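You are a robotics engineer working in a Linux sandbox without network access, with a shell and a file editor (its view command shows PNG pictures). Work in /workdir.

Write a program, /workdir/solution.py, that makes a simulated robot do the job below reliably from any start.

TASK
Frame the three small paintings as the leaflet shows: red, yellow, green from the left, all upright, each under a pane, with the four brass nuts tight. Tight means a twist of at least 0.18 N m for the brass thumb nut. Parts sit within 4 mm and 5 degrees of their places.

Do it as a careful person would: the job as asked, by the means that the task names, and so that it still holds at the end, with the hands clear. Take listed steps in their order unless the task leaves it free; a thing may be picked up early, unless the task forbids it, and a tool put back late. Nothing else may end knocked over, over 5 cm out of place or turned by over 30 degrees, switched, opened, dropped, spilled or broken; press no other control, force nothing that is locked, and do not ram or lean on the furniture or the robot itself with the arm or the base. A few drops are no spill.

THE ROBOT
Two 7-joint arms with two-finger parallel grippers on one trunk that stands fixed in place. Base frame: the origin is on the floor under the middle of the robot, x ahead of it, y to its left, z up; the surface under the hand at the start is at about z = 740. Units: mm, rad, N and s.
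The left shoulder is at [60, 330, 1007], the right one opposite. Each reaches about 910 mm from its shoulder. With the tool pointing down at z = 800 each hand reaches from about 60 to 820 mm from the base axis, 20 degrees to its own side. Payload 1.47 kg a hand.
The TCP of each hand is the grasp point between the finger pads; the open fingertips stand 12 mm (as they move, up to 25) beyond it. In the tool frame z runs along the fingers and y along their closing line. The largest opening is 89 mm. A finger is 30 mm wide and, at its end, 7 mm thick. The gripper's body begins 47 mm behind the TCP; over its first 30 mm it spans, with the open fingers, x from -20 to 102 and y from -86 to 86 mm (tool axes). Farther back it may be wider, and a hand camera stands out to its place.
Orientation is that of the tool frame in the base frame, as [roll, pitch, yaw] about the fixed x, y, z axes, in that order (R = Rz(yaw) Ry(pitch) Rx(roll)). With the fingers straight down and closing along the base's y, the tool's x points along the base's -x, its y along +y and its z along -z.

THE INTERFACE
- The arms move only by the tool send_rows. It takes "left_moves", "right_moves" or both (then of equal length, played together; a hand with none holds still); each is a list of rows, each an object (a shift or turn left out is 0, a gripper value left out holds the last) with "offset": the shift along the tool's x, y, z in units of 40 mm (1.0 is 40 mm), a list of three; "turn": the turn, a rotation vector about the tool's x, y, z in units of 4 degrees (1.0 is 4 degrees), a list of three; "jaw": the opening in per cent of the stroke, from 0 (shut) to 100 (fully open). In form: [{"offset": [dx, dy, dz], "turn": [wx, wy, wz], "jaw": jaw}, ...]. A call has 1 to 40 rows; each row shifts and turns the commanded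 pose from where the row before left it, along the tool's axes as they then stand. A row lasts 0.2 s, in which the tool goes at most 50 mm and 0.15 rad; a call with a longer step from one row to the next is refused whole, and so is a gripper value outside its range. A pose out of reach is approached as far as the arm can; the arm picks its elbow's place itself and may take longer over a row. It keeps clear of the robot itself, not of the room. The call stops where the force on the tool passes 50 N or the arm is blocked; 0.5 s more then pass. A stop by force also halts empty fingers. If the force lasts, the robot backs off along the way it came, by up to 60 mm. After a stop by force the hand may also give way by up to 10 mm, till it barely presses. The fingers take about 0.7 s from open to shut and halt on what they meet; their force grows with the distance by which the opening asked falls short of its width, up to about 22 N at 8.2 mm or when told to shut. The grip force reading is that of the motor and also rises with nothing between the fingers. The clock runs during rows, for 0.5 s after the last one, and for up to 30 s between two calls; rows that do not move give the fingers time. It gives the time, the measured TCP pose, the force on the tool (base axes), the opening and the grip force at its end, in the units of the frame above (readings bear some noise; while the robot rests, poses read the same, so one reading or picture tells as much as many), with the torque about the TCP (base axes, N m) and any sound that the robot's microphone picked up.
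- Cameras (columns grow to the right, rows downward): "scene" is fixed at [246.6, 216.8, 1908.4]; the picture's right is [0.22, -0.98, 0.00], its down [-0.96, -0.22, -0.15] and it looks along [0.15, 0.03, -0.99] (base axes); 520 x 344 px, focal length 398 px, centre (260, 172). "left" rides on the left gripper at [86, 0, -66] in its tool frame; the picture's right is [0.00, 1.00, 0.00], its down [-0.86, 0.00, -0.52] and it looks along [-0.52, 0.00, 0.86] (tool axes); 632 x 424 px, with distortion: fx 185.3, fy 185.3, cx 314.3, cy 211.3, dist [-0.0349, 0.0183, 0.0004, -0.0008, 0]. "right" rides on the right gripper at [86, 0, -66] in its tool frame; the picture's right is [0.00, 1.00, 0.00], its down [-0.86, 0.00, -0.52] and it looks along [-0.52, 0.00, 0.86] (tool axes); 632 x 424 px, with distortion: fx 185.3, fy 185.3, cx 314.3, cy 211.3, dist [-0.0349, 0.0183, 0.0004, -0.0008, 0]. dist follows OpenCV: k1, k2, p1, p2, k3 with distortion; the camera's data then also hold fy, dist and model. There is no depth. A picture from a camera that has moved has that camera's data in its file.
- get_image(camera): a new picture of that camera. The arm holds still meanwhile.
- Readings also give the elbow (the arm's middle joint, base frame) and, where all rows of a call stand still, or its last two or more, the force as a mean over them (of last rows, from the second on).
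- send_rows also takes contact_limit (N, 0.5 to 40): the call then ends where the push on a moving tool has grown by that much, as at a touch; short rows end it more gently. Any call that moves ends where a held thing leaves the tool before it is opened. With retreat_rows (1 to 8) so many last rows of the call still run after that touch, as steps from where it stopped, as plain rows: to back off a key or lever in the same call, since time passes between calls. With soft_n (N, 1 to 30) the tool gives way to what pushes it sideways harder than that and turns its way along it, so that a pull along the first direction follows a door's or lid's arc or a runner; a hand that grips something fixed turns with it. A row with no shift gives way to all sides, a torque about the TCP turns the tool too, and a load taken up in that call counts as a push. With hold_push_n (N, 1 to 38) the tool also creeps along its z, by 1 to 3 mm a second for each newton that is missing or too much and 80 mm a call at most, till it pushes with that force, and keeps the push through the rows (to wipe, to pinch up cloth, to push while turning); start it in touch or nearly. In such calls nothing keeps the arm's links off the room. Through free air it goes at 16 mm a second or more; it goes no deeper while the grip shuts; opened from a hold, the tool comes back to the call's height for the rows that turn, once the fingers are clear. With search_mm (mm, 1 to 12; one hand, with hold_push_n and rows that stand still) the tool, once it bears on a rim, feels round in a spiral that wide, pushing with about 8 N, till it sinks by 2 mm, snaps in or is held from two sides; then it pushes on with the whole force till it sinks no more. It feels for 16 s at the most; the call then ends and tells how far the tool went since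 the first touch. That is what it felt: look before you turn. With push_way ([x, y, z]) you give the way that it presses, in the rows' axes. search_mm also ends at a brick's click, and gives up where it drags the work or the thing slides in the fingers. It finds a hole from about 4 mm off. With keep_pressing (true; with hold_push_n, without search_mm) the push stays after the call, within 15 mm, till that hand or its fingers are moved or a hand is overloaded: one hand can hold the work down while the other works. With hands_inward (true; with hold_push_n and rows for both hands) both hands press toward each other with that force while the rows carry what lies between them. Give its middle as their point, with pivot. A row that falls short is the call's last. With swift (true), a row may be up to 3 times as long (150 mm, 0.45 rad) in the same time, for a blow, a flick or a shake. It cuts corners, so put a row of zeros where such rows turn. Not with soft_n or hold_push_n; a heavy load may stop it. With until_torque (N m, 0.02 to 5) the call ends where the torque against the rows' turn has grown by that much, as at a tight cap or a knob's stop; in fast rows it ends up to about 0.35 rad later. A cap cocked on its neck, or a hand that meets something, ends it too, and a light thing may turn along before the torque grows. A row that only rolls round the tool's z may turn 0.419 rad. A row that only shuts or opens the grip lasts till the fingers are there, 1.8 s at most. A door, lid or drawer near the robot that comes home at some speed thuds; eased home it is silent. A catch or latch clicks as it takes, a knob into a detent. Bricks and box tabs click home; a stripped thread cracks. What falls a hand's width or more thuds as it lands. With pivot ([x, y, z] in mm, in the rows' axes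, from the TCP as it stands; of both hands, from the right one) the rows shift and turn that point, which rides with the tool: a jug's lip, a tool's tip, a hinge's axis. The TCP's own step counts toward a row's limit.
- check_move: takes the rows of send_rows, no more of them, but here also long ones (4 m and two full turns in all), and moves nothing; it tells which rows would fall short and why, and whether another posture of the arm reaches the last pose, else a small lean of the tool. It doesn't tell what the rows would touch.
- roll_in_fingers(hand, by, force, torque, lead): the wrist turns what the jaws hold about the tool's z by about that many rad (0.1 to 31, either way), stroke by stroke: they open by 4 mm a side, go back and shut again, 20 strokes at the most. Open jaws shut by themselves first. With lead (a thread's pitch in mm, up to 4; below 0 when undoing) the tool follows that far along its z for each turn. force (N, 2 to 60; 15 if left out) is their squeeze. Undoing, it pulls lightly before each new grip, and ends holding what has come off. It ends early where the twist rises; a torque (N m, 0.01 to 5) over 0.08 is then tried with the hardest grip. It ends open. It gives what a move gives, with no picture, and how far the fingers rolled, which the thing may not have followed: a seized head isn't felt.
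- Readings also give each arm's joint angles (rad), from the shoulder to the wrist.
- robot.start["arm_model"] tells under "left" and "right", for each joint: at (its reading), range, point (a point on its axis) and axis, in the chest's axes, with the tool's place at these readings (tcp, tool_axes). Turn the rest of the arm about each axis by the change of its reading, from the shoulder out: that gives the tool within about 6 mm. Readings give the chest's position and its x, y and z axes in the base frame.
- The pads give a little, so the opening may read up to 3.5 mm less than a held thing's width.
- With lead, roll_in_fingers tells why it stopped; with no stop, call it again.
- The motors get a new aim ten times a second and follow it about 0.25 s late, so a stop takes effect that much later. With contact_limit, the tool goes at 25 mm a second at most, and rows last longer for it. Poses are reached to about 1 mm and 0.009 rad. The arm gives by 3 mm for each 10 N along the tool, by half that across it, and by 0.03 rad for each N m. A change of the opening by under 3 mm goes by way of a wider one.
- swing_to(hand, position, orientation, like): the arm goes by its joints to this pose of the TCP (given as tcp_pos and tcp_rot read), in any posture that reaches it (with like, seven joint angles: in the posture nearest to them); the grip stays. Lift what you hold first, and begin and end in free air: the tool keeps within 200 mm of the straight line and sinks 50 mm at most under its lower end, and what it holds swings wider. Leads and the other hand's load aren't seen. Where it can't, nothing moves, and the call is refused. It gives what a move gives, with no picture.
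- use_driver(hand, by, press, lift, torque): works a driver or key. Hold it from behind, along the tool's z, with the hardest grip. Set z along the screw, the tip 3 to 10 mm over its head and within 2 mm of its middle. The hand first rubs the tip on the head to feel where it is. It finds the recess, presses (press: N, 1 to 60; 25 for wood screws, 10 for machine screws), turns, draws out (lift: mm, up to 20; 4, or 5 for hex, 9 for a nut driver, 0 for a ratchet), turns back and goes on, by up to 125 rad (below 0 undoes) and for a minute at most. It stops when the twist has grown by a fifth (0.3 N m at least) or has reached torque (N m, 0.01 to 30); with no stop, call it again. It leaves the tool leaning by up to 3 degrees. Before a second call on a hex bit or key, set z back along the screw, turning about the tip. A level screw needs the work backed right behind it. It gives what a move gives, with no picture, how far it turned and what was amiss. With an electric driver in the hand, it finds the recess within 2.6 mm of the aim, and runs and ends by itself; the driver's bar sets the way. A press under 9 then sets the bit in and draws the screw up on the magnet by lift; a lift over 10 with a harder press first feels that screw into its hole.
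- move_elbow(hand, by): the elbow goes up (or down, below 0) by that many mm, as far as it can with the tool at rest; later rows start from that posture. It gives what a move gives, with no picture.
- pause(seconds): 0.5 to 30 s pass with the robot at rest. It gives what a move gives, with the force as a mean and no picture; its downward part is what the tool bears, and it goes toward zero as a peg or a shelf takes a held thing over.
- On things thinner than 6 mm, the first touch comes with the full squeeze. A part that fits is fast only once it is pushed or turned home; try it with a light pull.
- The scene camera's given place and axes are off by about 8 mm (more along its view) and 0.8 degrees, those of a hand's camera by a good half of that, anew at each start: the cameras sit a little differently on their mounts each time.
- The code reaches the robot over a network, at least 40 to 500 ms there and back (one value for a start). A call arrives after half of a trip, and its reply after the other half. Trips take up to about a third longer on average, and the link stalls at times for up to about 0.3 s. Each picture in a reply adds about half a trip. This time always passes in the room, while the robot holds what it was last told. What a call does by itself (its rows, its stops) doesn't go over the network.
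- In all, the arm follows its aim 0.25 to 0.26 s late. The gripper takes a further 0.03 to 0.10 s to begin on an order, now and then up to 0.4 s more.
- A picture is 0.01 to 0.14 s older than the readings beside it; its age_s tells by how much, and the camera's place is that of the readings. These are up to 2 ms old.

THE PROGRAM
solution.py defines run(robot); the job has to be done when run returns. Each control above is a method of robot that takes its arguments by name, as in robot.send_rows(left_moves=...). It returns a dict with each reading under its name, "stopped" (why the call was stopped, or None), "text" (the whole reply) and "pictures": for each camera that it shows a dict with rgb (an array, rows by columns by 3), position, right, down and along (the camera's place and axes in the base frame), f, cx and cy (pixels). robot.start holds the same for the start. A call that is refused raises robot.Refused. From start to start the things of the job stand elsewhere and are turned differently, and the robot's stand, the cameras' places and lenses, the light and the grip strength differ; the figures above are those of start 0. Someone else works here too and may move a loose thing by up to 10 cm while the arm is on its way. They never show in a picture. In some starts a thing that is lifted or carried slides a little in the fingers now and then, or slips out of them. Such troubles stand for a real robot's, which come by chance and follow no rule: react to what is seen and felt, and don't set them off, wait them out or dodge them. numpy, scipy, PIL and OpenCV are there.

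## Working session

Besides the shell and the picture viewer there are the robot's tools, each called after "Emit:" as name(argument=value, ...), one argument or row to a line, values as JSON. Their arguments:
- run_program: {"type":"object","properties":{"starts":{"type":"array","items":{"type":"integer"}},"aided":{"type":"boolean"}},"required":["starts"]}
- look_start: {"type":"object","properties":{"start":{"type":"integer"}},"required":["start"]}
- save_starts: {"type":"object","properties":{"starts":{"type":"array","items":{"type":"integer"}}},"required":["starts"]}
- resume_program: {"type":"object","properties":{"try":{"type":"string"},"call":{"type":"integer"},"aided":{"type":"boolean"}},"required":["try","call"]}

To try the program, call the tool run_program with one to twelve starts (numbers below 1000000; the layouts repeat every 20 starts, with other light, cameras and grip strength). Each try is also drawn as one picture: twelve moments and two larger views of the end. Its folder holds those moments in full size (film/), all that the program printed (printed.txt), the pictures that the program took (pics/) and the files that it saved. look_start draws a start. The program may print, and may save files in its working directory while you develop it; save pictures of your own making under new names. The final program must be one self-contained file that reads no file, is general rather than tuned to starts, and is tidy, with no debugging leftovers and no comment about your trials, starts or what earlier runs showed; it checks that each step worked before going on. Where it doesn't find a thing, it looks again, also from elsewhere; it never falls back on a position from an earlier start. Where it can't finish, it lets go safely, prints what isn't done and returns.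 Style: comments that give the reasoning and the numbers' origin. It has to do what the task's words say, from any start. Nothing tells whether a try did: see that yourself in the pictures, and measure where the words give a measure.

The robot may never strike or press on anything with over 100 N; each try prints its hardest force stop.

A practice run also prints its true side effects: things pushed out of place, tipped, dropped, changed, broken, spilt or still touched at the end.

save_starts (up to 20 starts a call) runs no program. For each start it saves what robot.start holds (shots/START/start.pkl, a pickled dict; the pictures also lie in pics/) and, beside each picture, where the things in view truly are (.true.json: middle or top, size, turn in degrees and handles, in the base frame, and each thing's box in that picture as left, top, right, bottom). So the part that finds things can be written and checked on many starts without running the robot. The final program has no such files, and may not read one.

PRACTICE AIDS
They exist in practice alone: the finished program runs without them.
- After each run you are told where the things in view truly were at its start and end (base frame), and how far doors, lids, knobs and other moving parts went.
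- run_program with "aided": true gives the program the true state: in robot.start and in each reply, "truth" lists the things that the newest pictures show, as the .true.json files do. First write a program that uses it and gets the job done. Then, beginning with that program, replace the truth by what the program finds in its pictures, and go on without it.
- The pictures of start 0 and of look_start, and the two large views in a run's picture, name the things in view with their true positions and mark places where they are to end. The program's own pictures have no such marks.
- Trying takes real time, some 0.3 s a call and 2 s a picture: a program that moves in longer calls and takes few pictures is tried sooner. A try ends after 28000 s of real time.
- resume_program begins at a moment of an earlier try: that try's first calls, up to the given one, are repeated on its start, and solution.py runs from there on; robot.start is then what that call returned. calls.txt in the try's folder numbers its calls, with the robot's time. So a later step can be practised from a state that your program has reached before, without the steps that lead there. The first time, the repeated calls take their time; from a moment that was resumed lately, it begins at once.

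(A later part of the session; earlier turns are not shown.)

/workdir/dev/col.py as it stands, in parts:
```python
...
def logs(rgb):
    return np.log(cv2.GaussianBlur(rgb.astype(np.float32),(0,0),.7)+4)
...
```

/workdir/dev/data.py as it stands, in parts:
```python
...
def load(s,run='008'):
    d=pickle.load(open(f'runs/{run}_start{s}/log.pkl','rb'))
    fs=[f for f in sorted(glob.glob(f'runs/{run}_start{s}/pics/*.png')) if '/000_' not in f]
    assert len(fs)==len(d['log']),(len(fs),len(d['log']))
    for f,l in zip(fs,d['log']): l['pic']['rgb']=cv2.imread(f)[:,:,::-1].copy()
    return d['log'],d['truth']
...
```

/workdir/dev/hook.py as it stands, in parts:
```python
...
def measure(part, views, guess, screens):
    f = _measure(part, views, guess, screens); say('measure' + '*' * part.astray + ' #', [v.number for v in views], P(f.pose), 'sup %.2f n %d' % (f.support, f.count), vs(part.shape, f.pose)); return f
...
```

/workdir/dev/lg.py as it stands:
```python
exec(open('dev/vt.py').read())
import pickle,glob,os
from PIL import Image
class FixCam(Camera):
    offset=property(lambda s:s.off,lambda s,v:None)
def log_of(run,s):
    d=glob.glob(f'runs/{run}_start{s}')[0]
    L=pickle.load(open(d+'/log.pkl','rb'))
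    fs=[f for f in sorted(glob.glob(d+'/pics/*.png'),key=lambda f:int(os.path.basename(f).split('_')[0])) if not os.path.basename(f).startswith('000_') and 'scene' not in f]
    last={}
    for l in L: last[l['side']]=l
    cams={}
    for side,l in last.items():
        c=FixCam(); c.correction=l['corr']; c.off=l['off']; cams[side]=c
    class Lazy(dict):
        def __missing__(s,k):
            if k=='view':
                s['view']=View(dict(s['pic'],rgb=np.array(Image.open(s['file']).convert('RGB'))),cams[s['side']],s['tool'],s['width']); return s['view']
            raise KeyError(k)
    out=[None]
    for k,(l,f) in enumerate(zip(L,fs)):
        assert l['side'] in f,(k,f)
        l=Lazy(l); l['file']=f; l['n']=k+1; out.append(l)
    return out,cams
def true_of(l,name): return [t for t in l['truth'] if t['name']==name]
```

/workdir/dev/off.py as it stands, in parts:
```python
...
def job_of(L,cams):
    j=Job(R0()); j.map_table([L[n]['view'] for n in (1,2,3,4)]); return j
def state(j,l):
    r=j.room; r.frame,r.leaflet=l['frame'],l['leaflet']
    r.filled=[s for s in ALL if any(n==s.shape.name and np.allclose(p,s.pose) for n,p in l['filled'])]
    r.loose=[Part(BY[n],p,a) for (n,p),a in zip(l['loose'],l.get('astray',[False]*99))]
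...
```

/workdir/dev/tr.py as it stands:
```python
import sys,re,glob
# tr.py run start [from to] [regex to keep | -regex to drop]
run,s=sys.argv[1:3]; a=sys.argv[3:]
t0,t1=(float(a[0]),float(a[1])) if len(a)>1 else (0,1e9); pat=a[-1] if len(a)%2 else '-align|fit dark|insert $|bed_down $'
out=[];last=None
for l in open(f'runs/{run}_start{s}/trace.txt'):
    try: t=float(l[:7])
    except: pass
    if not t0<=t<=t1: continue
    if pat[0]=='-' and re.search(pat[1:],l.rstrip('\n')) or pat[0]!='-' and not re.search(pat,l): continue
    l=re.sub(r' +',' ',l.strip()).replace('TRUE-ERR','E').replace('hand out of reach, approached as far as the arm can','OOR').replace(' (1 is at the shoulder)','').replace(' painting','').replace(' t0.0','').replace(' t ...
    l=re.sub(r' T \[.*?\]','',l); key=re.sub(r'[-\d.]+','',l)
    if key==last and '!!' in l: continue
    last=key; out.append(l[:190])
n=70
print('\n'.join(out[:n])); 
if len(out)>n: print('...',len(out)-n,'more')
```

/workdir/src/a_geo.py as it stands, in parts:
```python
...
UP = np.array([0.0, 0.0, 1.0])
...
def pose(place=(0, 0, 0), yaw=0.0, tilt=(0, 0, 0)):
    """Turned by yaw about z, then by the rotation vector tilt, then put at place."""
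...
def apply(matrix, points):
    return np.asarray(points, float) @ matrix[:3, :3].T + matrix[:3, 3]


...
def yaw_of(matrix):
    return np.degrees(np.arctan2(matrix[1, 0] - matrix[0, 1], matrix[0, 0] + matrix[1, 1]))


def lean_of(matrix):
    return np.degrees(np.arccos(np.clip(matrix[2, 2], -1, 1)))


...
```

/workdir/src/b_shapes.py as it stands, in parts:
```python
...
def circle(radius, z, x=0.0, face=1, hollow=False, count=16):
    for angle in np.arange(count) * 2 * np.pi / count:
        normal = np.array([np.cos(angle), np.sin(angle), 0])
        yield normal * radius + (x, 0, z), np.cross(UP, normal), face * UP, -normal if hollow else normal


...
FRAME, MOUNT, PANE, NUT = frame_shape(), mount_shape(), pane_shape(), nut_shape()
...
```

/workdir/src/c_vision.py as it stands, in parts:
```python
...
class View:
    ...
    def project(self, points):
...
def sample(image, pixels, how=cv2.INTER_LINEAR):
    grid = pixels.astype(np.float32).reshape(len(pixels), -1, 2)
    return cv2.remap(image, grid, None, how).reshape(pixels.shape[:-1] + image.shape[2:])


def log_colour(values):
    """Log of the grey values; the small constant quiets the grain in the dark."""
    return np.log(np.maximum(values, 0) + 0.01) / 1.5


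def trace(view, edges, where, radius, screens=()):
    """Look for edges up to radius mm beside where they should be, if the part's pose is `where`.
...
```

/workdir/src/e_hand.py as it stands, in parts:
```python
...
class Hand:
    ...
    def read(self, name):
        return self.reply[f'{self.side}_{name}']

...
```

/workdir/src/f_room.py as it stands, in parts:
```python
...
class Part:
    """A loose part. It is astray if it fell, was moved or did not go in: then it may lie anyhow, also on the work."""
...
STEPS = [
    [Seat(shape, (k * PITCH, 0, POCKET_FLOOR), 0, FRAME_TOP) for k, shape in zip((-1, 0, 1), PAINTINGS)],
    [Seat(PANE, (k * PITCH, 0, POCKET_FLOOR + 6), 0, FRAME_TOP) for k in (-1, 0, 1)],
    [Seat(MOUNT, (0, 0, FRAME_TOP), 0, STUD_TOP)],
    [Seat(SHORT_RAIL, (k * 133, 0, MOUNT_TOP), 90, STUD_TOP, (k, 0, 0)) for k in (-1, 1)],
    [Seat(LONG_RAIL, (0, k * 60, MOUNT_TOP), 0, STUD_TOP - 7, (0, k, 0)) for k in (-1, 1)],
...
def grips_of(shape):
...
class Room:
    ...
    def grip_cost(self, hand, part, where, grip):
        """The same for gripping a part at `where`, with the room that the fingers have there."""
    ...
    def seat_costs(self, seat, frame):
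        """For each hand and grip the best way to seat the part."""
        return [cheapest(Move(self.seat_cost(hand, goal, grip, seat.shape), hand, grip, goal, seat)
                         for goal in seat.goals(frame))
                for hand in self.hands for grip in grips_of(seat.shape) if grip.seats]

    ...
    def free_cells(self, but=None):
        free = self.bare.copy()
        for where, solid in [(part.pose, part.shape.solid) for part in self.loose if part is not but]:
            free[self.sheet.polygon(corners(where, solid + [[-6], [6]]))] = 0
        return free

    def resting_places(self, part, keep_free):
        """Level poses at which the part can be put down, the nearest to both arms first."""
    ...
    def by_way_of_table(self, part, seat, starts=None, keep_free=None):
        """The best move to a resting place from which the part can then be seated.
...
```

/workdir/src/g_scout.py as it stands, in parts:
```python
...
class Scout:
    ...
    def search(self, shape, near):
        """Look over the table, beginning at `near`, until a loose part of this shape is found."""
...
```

```bash
cd /workdir && python -c "
from PIL import Image
a=[Image.open(f'runs/019_start7/pics/{n}.png').convert('RGB') for n in ('203_left','208_left','215_right','245_right')]
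w,h=a[0].size
im=Image.new('RGB',(2*w,2*h))
for i,x in enumerate(a): im.paste(x,(i%2*w,i//2*h))
im.save('view/t.png')"; python dev/tr.py 019 15 133 360 | cut -c1-170
```

```text
133.4 fill ===== nut [-133. -60. 42.]
133.4 inspect right nut (473.4 -262.9 748.0 y-50.9)
149.5 untwist right [1.182, -0.393, -1.126, 2.449, -0.45, 0.922, 0.216]
153.5 measure* # [16, 17] (521.5 -247.7 740.0 y-10.7 t8.3) sup 0.76 n 72 E [-0.1 0.4 -0.1] yaw 0.0 tilt 180
153.5 measure* # [16, 17] (520.1 -238.2 772.0 y5.5) sup 0.07 n 7 E [-1.9 10.8 32. ] yaw 0.0 tilt 180
153.5 measure* # [16, 17] (523.1 -253.4 749.0 y8.9) sup 0.34 n 32 E [ 1.1 -4.4 9. ] yaw 0.0 tilt 180
153.5 measure* # [16, 17] (473.4 -262.9 748.0 y-50.9) sup 0.00 n 0 E [-48.6 -13.9 8. ] yaw 0.0 tilt 180
183.2 measure* # [18, 19] (520.6 -247.9 739.6 y-11.1 t9.8) sup 0.74 n 70 E [-0.6 0.2 -0.5] yaw 0.0 tilt 180
183.2 measure* # [18, 19] (521.0 -248.1 739.5 y-2.6 t8.6) sup 0.71 n 69 E [-0.4 0.1 -0.6] yaw 0.0 tilt 180
183.2 measure* # [18, 19] (523.0 -247.8 739.4 y3.3 t8.8) sup 0.71 n 68 E [ 0.6 0.2 -0.7] yaw 0.0 tilt 180
183.2 measure* # [18, 19] (520.8 -248.2 739.3 y-3.2 t8.8) sup 0.72 n 69 E [-0.5 -0. -0.8] yaw 0.0 tilt 180
183.2 pick right cost 12.0 grip (0.0 0.0 29.0 y-120.0) goal (442.8 -89.8 740.0 y-91.5) RELAY j 26
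219.2 fit brass # [20] sup 0.52 n 26 moved [-0.41 -0.38 0.03] [ 0.05 -0.09 -0.05]
224.1 feel -> left 1.5 of 13.1 tips 740.6 part F [0.4, -0.1, -0.5]
225.2 jaw -> 0: w 26.4 f 28 tips 740.8 F [-0.6, -0.7, 0.2]
226.5 set_down (442.8 -89.8 740.0 y-91.5)
237.6 feel -> left 7.9 of 16.0 tips 745.9 part [443. -89.7 741. ] F [0.0, 0.7, -0.3] stop
238.7 jaw -> 38: w 38.9 f 0 tips 746.9 F [-0.7, 0.2, 0.9]
239.8 inspect left nut (443.0 -89.7 741.0 y-91.2 t0.4)
250.8 untwist left [0.073, 0.325, 0.735, 1.96, -0.267, 0.956, 0.393]
254.3 measure # [21, 22] (443.4 -90.2 739.1 y-77.8) sup 0.65 n 60 E [-0.6 -0.2 -0.9] yaw 0.0 tilt 180
254.3 pick left cost 0.0 grip (0.0 0.0 29.0 y-120.0) goal (515.4 374.3 782.1 y-1.5) seat j 26
261.6 fit brass # [23] sup 0.57 n 28 moved [-0.34 -0.28 -0.05] [ 0.11 -0.03 -0.04]
266.6 feel -> left -1.0 of 12.4 tips 742.5 part F [-0.1, -0.1, 0.5]
267.7 jaw -> 0: w 25.3 f 28 tips 741.4 F [0.3, 0.5, 0.1]
274.3 held # 24 sup 0.56 n 19 moved [1.98 0.46 0.02] [0.3 0.98 0. ]
274.3 track_frame -> True (572.6 239.5 740.1 y-91.4) E [ 0.6 -0.5 0.1] yaw -0.4
274.3 sight -> (494.9 337.9 808.5 y-1.6 t1.2) E [ 0.9 0.7 -0.5] yaw 0.0 tilt 180 elbow [135.8, 320.8, 1297.1]
281.5 feel -> left 4.0 of 7.6 tips 791.1 part [516.1 374. 789.1] F [0.0, -0.4, 0.5] stop
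286.6 TROUBLE the left hand fell short of where it was sent
286.6 set_down (698.0 110.0 740.0 y0.0)
299.3 feel -> left 5.9 of 16.0 tips 741.2 part [698.5 110.3 739. ] F [0.0, 0.8, -0.2] stop
300.5 jaw -> 37: w 37.1 f 0 tips 741.8 F [0.7, 0.4, -0.4]
301.6 fill ===== nut [-133. -60. 42.]
301.6 inspect left nut (556.0 -128.0 743.0 y0.0)
309.2 measure # [25, 26] (556.9 -130.2 745.8 y-4.6) sup 0.80 n 76
309.2 pick left cost 0.0 grip (0.0 0.0 29.0 y180.0) goal (515.9 373.9 782.1 y58.6) seat j 26
318.1 fit brass # [27] sup 0.82 n 40 moved [-0.02 -0.05 0.02] [ 0.02 -0.08 0.03]
324.1 feel -> left -0.5 of 12.8 tips 749.7 part F [0.5, 0.5, -0.5]
325.4 jaw -> 0: w 25.1 f 28 tips 748.8 F [-0.4, 0.1, 0.1]
333.3 held # 28 sup 0.89 n 31 moved [-0.33 0.25 -0. ] [0.35 0.46 0. ]
333.3 track_frame -> True (572.2 239.8 740.1 y-91.3)
333.3 sight -> (493.0 334.0 810.7 y58.4 t0.6) elbow [132.5, 321.8, 1298.0]
343.0 feel -> left 3.5 of 6.4 tips 791.4 part [514.5 374.3 788.6] F [-0.3, -0.2, 1.1] stop
350.7 feel -> left 5.0 of 5.0 tips 791.0 part [514.4 374.6 788.2] F [0.4, -0.6, -0.9] stop
351.7 catch_thread -> True
352.8 jaw -> 37: w 37.2 f 0 tips 791.0 F [0.2, 0.2, 0.0]
```

View /workdir/view/t.png

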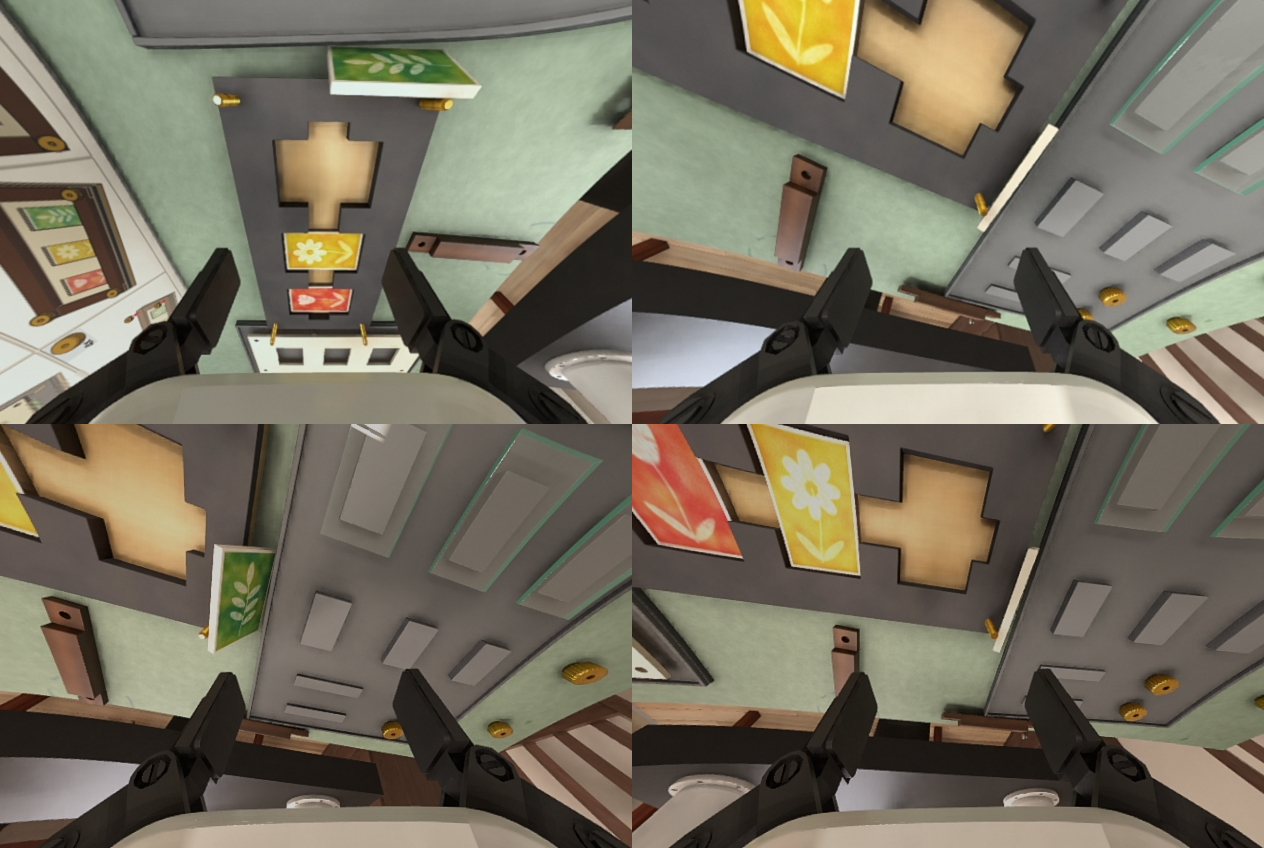

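```bash
cd /workdir && cat > /tmp/a.py <<'E'
exec(open('dev/off.py').read())
import re
tiles=[]
for s in (2,5,6,8,9,13,14,15):
    L,cams=log_of('019',s)
    print(s,'end',[(t['centre'],t['tilt']) for t in true_of(L[-1],'brass thumb nut')])
    seen=set()
    for line in open(f'runs/019_start{s}/trace.txt'):
        m=re.search(r'measure\*? # \[(\d+), (\d+)\] \((\S+) (\S+) (\S+) y\S+ t(\S+)\) sup (\S+) n (\d+) TRUE-ERR \[(.*)\] yaw 0.0 tilt (\d+)',line)
        if not m: continue
        a,b=int(m[1]),int(m[2]); e=np.array(m[9].split(),float)
        if np.linalg.norm(e)>3 or a in seen or float(m[7])<.45: continue
        ts=true_of(L[a],'brass thumb nut')
        if not ts: continue
        t=min(ts,key=lambda t:np.linalg.norm(np.array(t['centre'])-[float(m[k]) for k in (3,4,5)]))
        if np.linalg.norm(np.array(t['centre'])-[float(m[k]) for k in (3,4,5)])>12: continue
        seen.add(a); print('  ',a,b,'true tilt',m[10],'fit',m[6],m[7],t['centre'])
        if int(m[10]) in (0,180): tiles.append((s,a,b,t['centre'],int(m[10])))
pickle.dump(tiles,open('/tmp/nuts.pkl','wb'))
E
python /tmp/a.py
```

```text
2 end [([300.0, 133.0, 795.0], 0), ([376.0, -386.0, 747.0], 0), ([344.0, 244.0, 795.0], 0), ([548.0, 35.0, 795.0], 0)]
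   13 14 true tilt 0 fit 0.0 0.86 [407.0, -230.0, 753.0]
   18 19 true tilt 90 fit 90.8 0.71 [470.0, -19.0, 752.0]
   21 22 true tilt 0 fit 0.0 0.82 [431.0, 13.0, 747.0]
   26 27 true tilt 3 fit 0.0 0.77 [334.0, -211.0, 753.0]
   29 30 true tilt 180 fit 180.0 0.70 [498.0, -17.0, 747.0]
   31 32 true tilt 180 fit 180.0 0.77 [498.0, -17.0, 747.0]
   34 35 true tilt 180 fit 0.0 0.60 [498.0, -17.0, 747.0]
   37 38 true tilt 180 fit 180.0 0.76 [498.0, -17.0, 747.0]
   40 41 true tilt 180 fit 180.0 0.69 [498.0, -17.0, 747.0]
   43 44 true tilt 0 fit 0.0 0.80 [597.0, 26.0, 747.0]
   46 47 true tilt 0 fit 0.0 0.71 [342.0, 199.0, 772.0]
   48 49 true tilt 0 fit 0.0 0.77 [342.0, 199.0, 772.0]
   67 68 true tilt 0 fit 0.0 0.83 [308.0, -350.0, 747.0]
5 end [([643.0, 4.0, 794.0], 0), ([480.0, 246.0, 795.0], 0), ([417.0, 144.0, 794.0], 0), ([432.0, 19.0, 747.0], 0)]
   13 14 true tilt 0 fit 0.0 0.85 [455.0, -230.0, 753.0]
   16 17 true tilt 0 fit 0.0 0.66 [488.0, 4.0, 747.0]
   21 22 true tilt 0 fit 0.0 0.76 [507.0, -230.0, 753.0]
   24 25 true tilt 0 fit 0.0 0.81 [508.0, -225.0, 753.0]
   27 28 true tilt 0 fit 0.0 0.69 [390.0, -316.0, 747.0]
   30 31 true tilt 0 fit 0.0 0.57 [490.0, -367.0, 747.0]
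   33 34 true tilt 0 fit 0.0 0.69 [462.0, -227.0, 753.0]
   43 44 true tilt 0 fit 0.0 0.63 [483.0, -2.0, 747.0]
6 end [([416.0, 162.0, 794.0], 0), ([507.0, -282.0, 753.0], 0), ([409.0, 42.0, 794.0], 0), ([455.0, -282.0, 753.0], 0)]
   13 14 true tilt 0 fit 0.0 0.87 [455.0, -230.0, 753.0]
   16 17 true tilt 90 fit 90.7 0.65 [507.0, 217.0, 752.0]
   19 20 true tilt 0 fit 0.0 0.79 [497.0, 229.0, 747.0]
   24 25 true tilt 0 fit 0.0 0.86 [507.0, -230.0, 753.0]
   27 28 true tilt 180 fit 179.7 0.76 [486.0, 267.0, 747.0]
   29 30 true tilt 180 fit 180.0 0.85 [486.0, 267.0, 747.0]
   32 33 true tilt 90 fit 90.2 0.70 [476.0, 232.0, 752.0]
   35 36 true tilt 0 fit 0.0 0.81 [476.0, 228.0, 747.0]
   48 49 true tilt 0 fit 0.0 0.86 [507.0, -282.0, 753.0]
   50 51 true tilt 0 fit 0.0 0.88 [507.0, -282.0, 753.0]
   52 53 true tilt 0 fit 0.0 0.86 [507.0, -282.0, 753.0]
   54 55 true tilt 0 fit 0.0 0.88 [507.0, -282.0, 753.0]
   56 57 true tilt 0 fit 0.0 0.89 [507.0, -282.0, 753.0]
   58 59 true tilt 0 fit 0.0 0.87 [507.0, -282.0, 753.0]
   60 61 true tilt 0 fit 0.0 0.87 [507.0, -282.0, 753.0]
   62 63 true tilt 0 fit 0.0 0.87 [507.0, -282.0, 753.0]
8 end [([647.0, 287.0, 795.0], 0), ([677.0, 171.0, 794.0], 0), ([389.0, 220.0, 794.0], 0)]
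   13 14 true tilt 0 fit 0.0 0.82 [445.0, -147.0, 753.0]
   16 17 true tilt 0 fit 0.0 0.91 [655.0, 94.0, 747.0]
   21 22 true tilt 0 fit 0.0 0.76 [400.0, -162.0, 753.0]
   24 25 true tilt 90 fit 89.0 0.81 [704.0, 99.0, 752.0]
   26 27 true tilt 90 fit 90.1 0.79 [704.0, 99.0, 752.0]
   29 30 true tilt 0 fit 0.0 0.86 [701.0, 100.0, 747.0]
   42 43 true tilt 0 fit 0.0 0.59 [440.0, -358.0, 747.0]
9 end [([604.0, 315.0, 795.0], 0), ([484.0, 319.0, 794.0], 0), ([309.0, -184.0, 750.0], 23), ([477.0, 53.0, 794.0], 0)]
   13 14 true tilt 3 fit 0.0 0.81 [407.0, -252.0, 753.0]
   16 17 true tilt 0 fit 0.0 0.74 [417.0, 47.0, 747.0]
   21 22 true tilt 0 fit 0.0 0.86 [370.0, -189.0, 753.0]
   24 25 true tilt 0 fit 0.0 0.86 [416.0, 51.0, 747.0]
   40 41 true tilt 0 fit 0.0 0.85 [307.0, -306.0, 747.0]
13 end [([688.0, 319.0, 794.0], 0), ([500.0, -319.0, 747.0], 0), ([568.0, 321.0, 794.0], 0), ([563.0, 55.0, 794.0], 0)]
   13 14 true tilt 0 fit 0.0 0.81 [393.0, -199.0, 747.0]
   16 17 true tilt 90 fit 88.8 0.62 [467.0, 56.0, 752.0]
   18 19 true tilt 90 fit 88.4 0.66 [467.0, 56.0, 752.0]
   21 22 true tilt 0 fit 0.0 0.85 [418.0, 62.0, 747.0]
   26 27 true tilt 0 fit 0.0 0.92 [507.0, -180.0, 753.0]
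   29 30 true tilt 153 fit 36.9 0.77 [451.0, 26.0, 752.0]
   31 32 true tilt 153 fit 152.9 0.91 [451.0, 26.0, 752.0]
   34 35 true tilt 90 fit 89.4 0.73 [425.0, 65.0, 752.0]
   37 38 true tilt 0 fit 0.0 0.84 [416.0, 71.0, 747.0]
   47 48 true tilt 24 fit 24.7 0.87 [421.0, -275.0, 750.0]
14 end [([452.0, 259.0, 794.0], 0), ([569.0, 283.0, 794.0], 0), ([506.0, -2.0, 795.0], 0), ([357.0, -358.0, 747.0], 0)]
   13 14 true tilt 0 fit 0.0 0.83 [414.0, -195.0, 753.0]
   16 17 true tilt 90 fit 89.2 0.63 [428.0, 29.0, 752.0]
   19 20 true tilt 0 fit 0.0 0.80 [406.0, 16.0, 747.0]
   24 25 true tilt 0 fit 0.0 0.82 [407.0, -282.0, 753.0]
   27 28 true tilt 0 fit 0.0 0.86 [438.0, 16.0, 747.0]
   37 38 true tilt 0 fit 0.0 0.81 [355.0, -230.0, 753.0]
15 end []
   13 14 true tilt 0 fit 0.0 0.81 [443.0, -90.0, 747.0]
   16 17 true tilt 180 fit 8.3 0.76 [522.0, -249.0, 747.0]
   18 19 true tilt 180 fit 9.8 0.74 [522.0, -249.0, 747.0]
   21 22 true tilt 180 fit 0.0 0.65 [444.0, -90.0, 747.0]
```

```bash
cd /workdir && cat > /tmp/b.py <<'E'
exec(open('dev/off.py').read())
tiles=pickle.load(open('/tmp/nuts.pkl','rb'))
ims=[];logs={}
sel=[t for t in tiles if t[4]==180]+[t for t in tiles if t[4]==0][::5]
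for s,a,b,c,tilt in sel:
    if s not in logs: logs[s]=log_of('019',s)[0]
    L=logs[s]
    for n in (a,b):
        v=L[n]['view']; p=v.project(np.array([c],float))[0]; im=np.array(Image.open(L[n]['file']).convert('RGB'))
        t=cv2.getRectSubPix(im,(48,48),tuple(map(float,p))); t=cv2.resize(t,None,fx=3.3,fy=3.3,interpolation=cv2.INTER_CUBIC)
        cv2.putText(t,f'{s}/{n} {tilt}',(2,12),0,.45,(255,0,0),1); ims.append(t)
while len(ims)%8: ims.append(0*ims[0])
Image.fromarray(np.vstack([np.hstack(ims[i:i+8]) for i in range(0,len(ims),8)])).save('view/t.png')
E
python /tmp/b.py; ls runs/019_start15; grep -n "nut" runs/019_start15/*.txt | grep -v trace | head
```

```text
calls.txt
film
film.png
log.pkl
pics
printed.txt
solution.py
trace.txt
runs/019_start15/printed.txt:1:MODE nuts
runs/019_start15/printed.txt:3:The three paintings are framed and the four nuts are tight.
```

View /workdir/view/t.png

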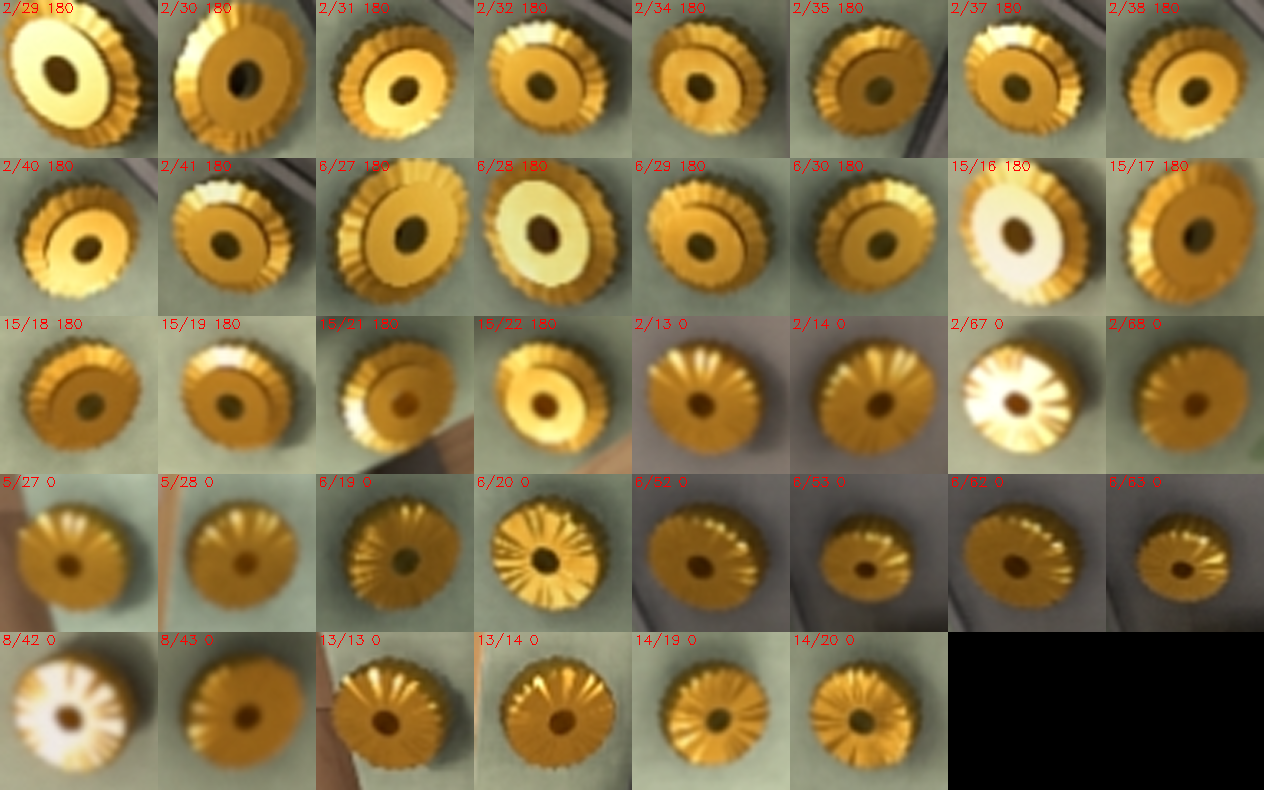

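```bash
cd /workdir && cat > /tmp/c.py <<'E'
exec(open('dev/off.py').read())
tiles=pickle.load(open('/tmp/nuts.pkl','rb'))
logs={}
def metric(where,views):
    rings=np.array([[s[0] for s in circle(r,0,count=36)] for r in np.arange(7,11.1,.5)])
    out=[]
    for v in views:
        g=log_colour(sample(v.image,v.project(apply(where,rings))))[...,:2].mean(2)
        out.append(g)
    g=np.concatenate(out,1)
    step=abs(g[2:]-g[:-2]).max(0)
    bend=abs(g[4:]+g[:-4]-2*g[2:-2]).max(0)
    return np.median(step),np.percentile(step,70),np.median(bend),np.percentile(bend,70),np.median(abs(g[2]-g[6]))
res={0:[],180:[]}
for s,a,b,c,tilt in tiles:
    if s not in logs: logs[s]=log_of('019',s)[0]
    L=logs[s]; V=[L[a]['view'],L[b]['view']]
    part=Part(NUT,pose(np.array(c)-7*UP),True)
    import builtins
    sc=shows_collar; got=[]
    def shows_collar(w,v): got.append(w); return False
    f=measure(part,V,part.pose,[]); shows_collar=sc
    if not got: print('no',s,a); continue
    m=metric(got[0],V); res[tilt].append(m)
    if tilt==180 or m[0]>.1: print(s,a,tilt,np.round(m,2),round(lean_of(f.pose)),round(lean_of(got[0])))
for k in res: print(k,len(res[k]),np.round(np.min(res[k],0),2),np.round(np.max(res[k],0),2))
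E
python /tmp/c.py; grep -n -A12 'roll' runs/019_start15/trace.txt | grep -E 'roll|sight' | cut -c1-200; tail -5 runs/019_start15/calls.txt | cut -c1-200
```

```text
2 29 180 [0.34 0.45 0.37 0.5  0.37] 0 180
2 31 180 [0.29 0.49 0.31 0.55 0.31] 0 180
2 34 180 [0.28 0.43 0.31 0.53 0.2 ] 0 180
2 37 180 [0.23 0.48 0.29 0.49 0.23] 0 180
2 40 180 [0.27 0.5  0.32 0.57 0.25] 0 180
6 27 180 [0.44 0.51 0.5  0.64 0.49] 8 179
6 29 180 [0.25 0.34 0.25 0.39 0.3 ] 0 180
15 16 180 [0.13 0.23 0.14 0.24 0.15] 0 180
15 18 180 [0.15 0.22 0.16 0.24 0.07] 8 179
15 21 180 [0.25 0.3  0.21 0.3  0.25] 0 180
0 45 [0.02 0.03 0.02 0.03 0.01] [0.08 0.13 0.07 0.11 0.05]
180 10 [0.13 0.22 0.14 0.24 0.07] [0.44 0.51 0.5  0.64 0.49]
85: 364.0   roll 4.0 None 3.997 3 [515.5, 374.7, 817.7] 0.054 38.1 []
123: 508.2   roll 4.0 None 3.997 2 [635.3, 371.7, 816.5] -2.801 38.3 []
166: 642.7   roll 4.0 None 3.997 3 [508.7, 108.3, 817.4] 0.168 38.7 []
277 642.7 s send_rows
278 661.4 s roll_in_fingers
279 661.6 s get_image
280 662.9 s send_rows
281 667.2 s send_rows
```

```bash
cd /workdir && cat dev/mock.py | head -60; python dev/tr.py 019 6 0 80 'survey|height' | cut -c1-200;  grep 'survey ->' runs/019_start6/trace.txt; python dev/tr.py 019 6 600 760 | cut -c1-200
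```

```text
# a kinematic stand-in: no pictures, no physics; catches programming errors and tries the planner
exec(open('dev/lg.py').read())
import time
class Mock:
    class Refused(Exception): pass
    def __init__(s):
        s.T={'left':tool_pose((410,215,1040),0),'right':tool_pose((420,-200,1080),0)}; s.w={'left':88.7,'right':88.7}; s.grip=33; s.start=s.reply(); s.floor=lambda T:0
    def reply(s,stopped=None):
        r={'stopped':stopped,'chest position':[0,0,1007],'clock':0,'text':''}
        for h in s.T:
            r[h+'_tcp_pos']=s.T[h][:3,3].tolist(); r[h+'_tcp_rot']=Rotation.from_matrix(s.T[h][:3,:3]).as_euler('xyz').tolist(); r[h+'_width']=s.w[h]
            r[h+'_joint angles']=[0]*7
        return r
    def send_rows(s,left_moves=None,right_moves=None,contact_limit=None,hold_push_n=None):
        h='left' if left_moves else 'right'
        for row in left_moves or right_moves:
            o,t=np.array(row.get('offset',(0,0,0)))*40,np.array(row.get('turn',(0,0,0)))*4
            assert np.linalg.norm(o)<=50 and np.linalg.norm(t)<=8.6,(o,t)
            s.T[h]=s.T[h]@pose(o,tilt=t)
            if 'jaw' in row: s.w[h]=max(row['jaw']*.887,s.grip if row['jaw']==0 else 0)
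            if contact_limit and s.T[h][2,3]-fingertip(s.w[h])<s.floor(s.w[h]):
                s.T[h][2,3]=s.floor(s.w[h])+fingertip(s.w[h]); return s.reply('touch')
        return s.reply()
    def roll_in_fingers(s,hand,**k): s.w[hand]=38; return s.reply('the twist at the wrist rose to the torque asked for')
class MJ(Job):
    def inspect(s,hand,part,tool=None):
        s.look_from_both_sides(hand,part.shape,part.pose,tool); s.robot.floor=lambda w:0; return True
    def sight(s,hand,placed): 
        if hand.part.shape is NUT: s.robot.floor=lambda w:740+49+14-10.5
    def locate_frame(s,hand): s.robot.floor=lambda w:0
    def pick(s,part,move):
        print('   pick',part.shape.name,move.hand.side,'%.1f'%move.cost,'lean %.0f'%lean_of(move.grip.tool@DOWN),'w',move.grip.width,'seat' if move.seat else 'RELAY',move.goal[:2,3].round()); s.robot.grip=move.grip.width; Job.pick(s,part,move)
    def touch(s,hand,where,headroom=7):
        s.robot.floor=lambda w:where[2,3]-.3; r=Job.touch(s,hand,where,headroom); s.robot.floor=lambda w:0
        if hand.stretch(hand.tool())>REACH or abs(hand.wrist(hand.tool()))>WRIST_RANGE: print('   TOUCH OUT OF REACH',hand.stretch(hand.tool()),hand.wrist(hand.tool()))
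        return r
    def survey(s): pass
    def catch_thread(s,hand): Job.catch_thread(s,hand); return True
Hand.view=lambda s:None
_refine=refine
def refine(fits,views,*a,**k):
    if views[0] is None: fits[0].support=1; return fits[0]
    return _refine(fits,views,*a,**k)
for s in map(int,sys.argv[2:]):
    t0=time.time(); L,cams=log_of(sys.argv[1],s); V=[L[n]['view'] for n in (1,2,3,4)]
    j=MJ(Mock()); j.map_table(V); l=L[14]; r=j.room; r.frame=l['frame']; r.leaflet=l['leaflet']
    T={(t['name'],tuple(t['centre'])):t for n in (1,2,3,4) for t in L[n]['truth']}.values()
    r.loose=[Part(SH[t['name']],tpose(t)) for t in T if t['name'] in SH and t['name']!='frame back']
    print('==',s,len(r.loose)); j.do(); j.finish(); print(len(r.filled),'filled %.0f s'%(time.time()-t0))
print([ (e.material,len(e.point)) for e in r.landmarks()])
55.0 feel_height -> [-0.1 -0.76 6.92] (546.1 94.2 740.1 y-4.0) E [0.1 0.2 0.1] yaw -0.0
76.8 survey -> leaflet (773.7 150.0 744.0 y0.0 t30.0) red p(585.0 -175.0 751.0 y-90.8) yello(585.0 -262.0 751.0 y-90.8) green(585.0 -88.0 751.0 y-90.0) windo(567.0 401.0 753.0 y4.5) long (65
  76.8 survey -> leaflet (773.7 150.0 744.0 y0.0 t30.0) red p(585.0 -175.0 751.0 y-90.8 t0.0) yello(585.0 -262.0 751.0 y-90.8 t0.0) green(585.0 -88.0 751.0 y-90.0 t0.0) windo(567.0 401.0 753.0 y4.5 t0.0) long (651.0 545.0 743.0 y1.7 t0.0) long (564.0 647.0 743.0 y21.7 t0.0) short(456.0 -130.0 743.0 y-74.3 t0.0) short(534.0 -361.0 743.0 y-42.9 t0.0) nut(508.0 -280.0 743.0 y0.0 t0.0) nut(506.0 -228.0 743.0 y0.0 t0.0) nut(456.0 -280.0 743.0 y0.0 t0.0) nut(456.0 -228.0 743.0 y0.0 t0.0) pane(694.0 -92.0 747.0 y89.2 t0.0) pane(694.0 -262.0 747.0 y89.2 t0.0) pane(694.0 -176.0 747.0 y-85.0 t0.0)
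608.4 feel -> left 0.1 of 12.7 tips 793.2 part F [-0.1, -0.6, 0.8]
609.7 roll 4.0 None 3.997 3 [416.9, 163.6, 817.2] 0.045 38.1 []
627.8 inspect right short rail (456.0 -130.0 743.0 y-74.3)
638.8 untwist right [-0.372, -0.244, 0.82, 2.459, 0.239, 0.864, -1.567]
642.6 measure # [40, 41] (455.1 -129.9 750.0 y-75.9 t1.1) sup 0.92 n 218 E [0.2 0.1 0. ] yaw 0.1
642.6 pick left cost 0.0 grip (0.0 0.0 29.1 y180.0) goal (466.0 226.0 740.0 y0.0) RELAY j 24
655.1 fit wood # [42] sup 0.76 n 76 moved [-0.16 -0.35 -0.2 ] [ 0.03 -0.22 -0.19]
661.3 feel -> left -0.2 of 13.0 tips 753.6 part F [0.0, 0.2, -0.1]
662.9 jaw -> 0: w 23.8 f 22 tips 753.1 F [-0.3, -0.4, 1.6]
664.3 TOSS (465.4 202.8 783.1 y179.9 t52.0)
673.9 set_down (466.0 226.0 740.0 y0.0)
684.8 feel -> left 6.9 of 16.0 tips 743.5 part [466.8 226. 739.9] F [1.0, -0.1, 0.6] stop
686.0 jaw -> 36: w 36.0 f 0 tips 744.3 F [1.0, 0.3, -0.6]
687.2 inspect left short rail (466.8 226.0 739.9 y-0.2 t0.3)
693.0 measure # [43, 44] (466.4 225.8 739.8 y-0.3 t0.4) sup 0.89 n 213 E [ 0.4 -0.1 -0.2] yaw -0.3
693.0 pick left cost 0.0 grip (0.0 0.0 29.1 y180.0) goal (466.0 226.0 740.0 y0.0) RELAY j 24
698.2 fit wood # [45] sup 0.99 n 99 moved [ 0.02 0.32 -0.08] [ 0.24 -0.01 -0.02]
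703.6 feel -> left 0.6 of 13.2 tips 744.8 part F [-0.8, -0.6, -0.4]
704.9 jaw -> 0: w 23.8 f 22 tips 743.8 F [0.4, -0.3, 0.4]
706.4 TOSS (466.5 202.6 783.3 y180.0 t52.0)
716.5 jaw -> 36: w 33.6 f 0 tips 752.6 F [-2.6, 8.3, 8.0]
718.7 inspect left short rail (466.6 226.5 748.0 y-0.4)
725.5 measure* # [46, 47] (466.3 232.9 740.0 y1.2 t2.8) sup 0.97 n 217 E [ 0.2 0.3 -0. ] yaw 0.2
725.5 measure* # [46, 47] (501.2 99.7 753.0 y35.0 t11.8) sup 0.09 n 21 E [ 36.4 -134. 12.9] yaw 34.0
725.5 measure* # [46, 47] (504.4 118.0 735.4 y-3.7 t21.7) sup 0.25 n 41 E [ 38.3 -117.6 -5.1] yaw -4.7
725.5 measure* # [46, 47] (466.3 232.9 740.0 y1.2 t2.8) sup 0.98 n 217 E [ 0.2 0.3 -0. ] yaw 0.2
725.5 fill ===== nut [133. -60. 42.]
725.5 inspect left nut (508.0 -280.0 743.0 y0.0)
752.4 measure # [48, 49] (507.2 -281.8 746.0 y18.1) sup 0.86 n 87 E [ 0.2 0.2 -0. ] yaw 0.0
752.4 TROUBLE no hand can bring the nut to its place
752.4 fill ===== nut [133. -60. 42.]
752.4 inspect left nut (507.2 -281.8 746.0 y-3.8)
```

```bash
cd /workdir && cat > /tmp/d.py <<'E'
exec(open('dev/off.py').read())
L,cams=log_of('019',6); j=job_of(L,cams); state(j,L[50]); r=j.room
print(r.frame[:3,3],yaw_of(r.frame))
for seat in STEPS[-1]:
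    print(seat.pose[:2,3],[(h.side,min([m.cost for m in r.seat_costs(seat,r.frame) if m.hand is h]+[np.inf])) for h in j.hands])
part=[p for p in r.loose if p.shape is NUT][0]; print(part.pose[:3,3],len([p for p in r.loose if p.shape is NUT]))
pl=r.resting_places(part,None); print(len(pl),[p[:2,3].round().tolist() for p in pl[::6][:30]])
print([(h.side,min(r.grip_cost(h,part,part.pose,g) for g in grips_of(NUT))) for h in j.hands])
m=r.by_way_of_table(part,STEPS[-1][2]); print(m.cost)
for p in r.loose: print(p.shape.name,p.pose[:3,3].round())
f=r.free_cells(part); Image.fromarray((f[::-1,::-1]*255).astype(np.uint8)).save('view/t.png')
E
python /tmp/d.py
```

```text
[545.33  93.56 740.15] -3.8294357224087157
[-133.  -60.] [('left', 0.0), ('right', 0.0)]
[-133.   60.] [('left', 0.0), ('right', 0.0)]
[133. -60.] [('left', 0.0), ('right', inf)]
[133.  60.] [('left', 0.0), ('right', inf)]
[ 507.17 -281.82  745.99] 2
1056 [[742.0, 0.0], [744.0, 24.0], [588.0, 220.0], [456.0, -384.0], [624.0, 218.0], [432.0, -384.0], [600.0, 240.0], [624.0, 228.0], [456.0, -402.0], [456.0, -404.0], [624.0, 240.0], [432.0, -402.0], [670.0, 214.0], [644.0, -364.0], [432.0, -408.0], [588.0, 264.0], [644.0, -370.0], [648.0, 240.0], [672.0, 224.0], [608.0, 264.0], [802.0, -168.0], [812.0, -144.0], [624.0, 264.0], [812.0, -158.0], [802.0, -192.0], [816.0, -144.0], [672.0, 240.0], [812.0, -168.0], [816.0, -168.0], [648.0, -392.0]]
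[('left', np.float64(inf)), ('right', np.float64(0.0))]
inf
red painting [ 585. -175.  751.]
yellow painting [ 585. -262.  751.]
green painting [585. -88. 751.]
window mount [567. 401. 753.]
long rail [651. 545. 743.]
long rail [564. 647. 743.]
short rail [466. 233. 740.]
short rail [ 534. -361.  743.]
nut [ 507. -282.  746.]
nut [ 456. -280.  743.]
pane [694. -92. 747.]
pane [ 694. -262.  747.]
pane [ 694. -176.  747.]
```

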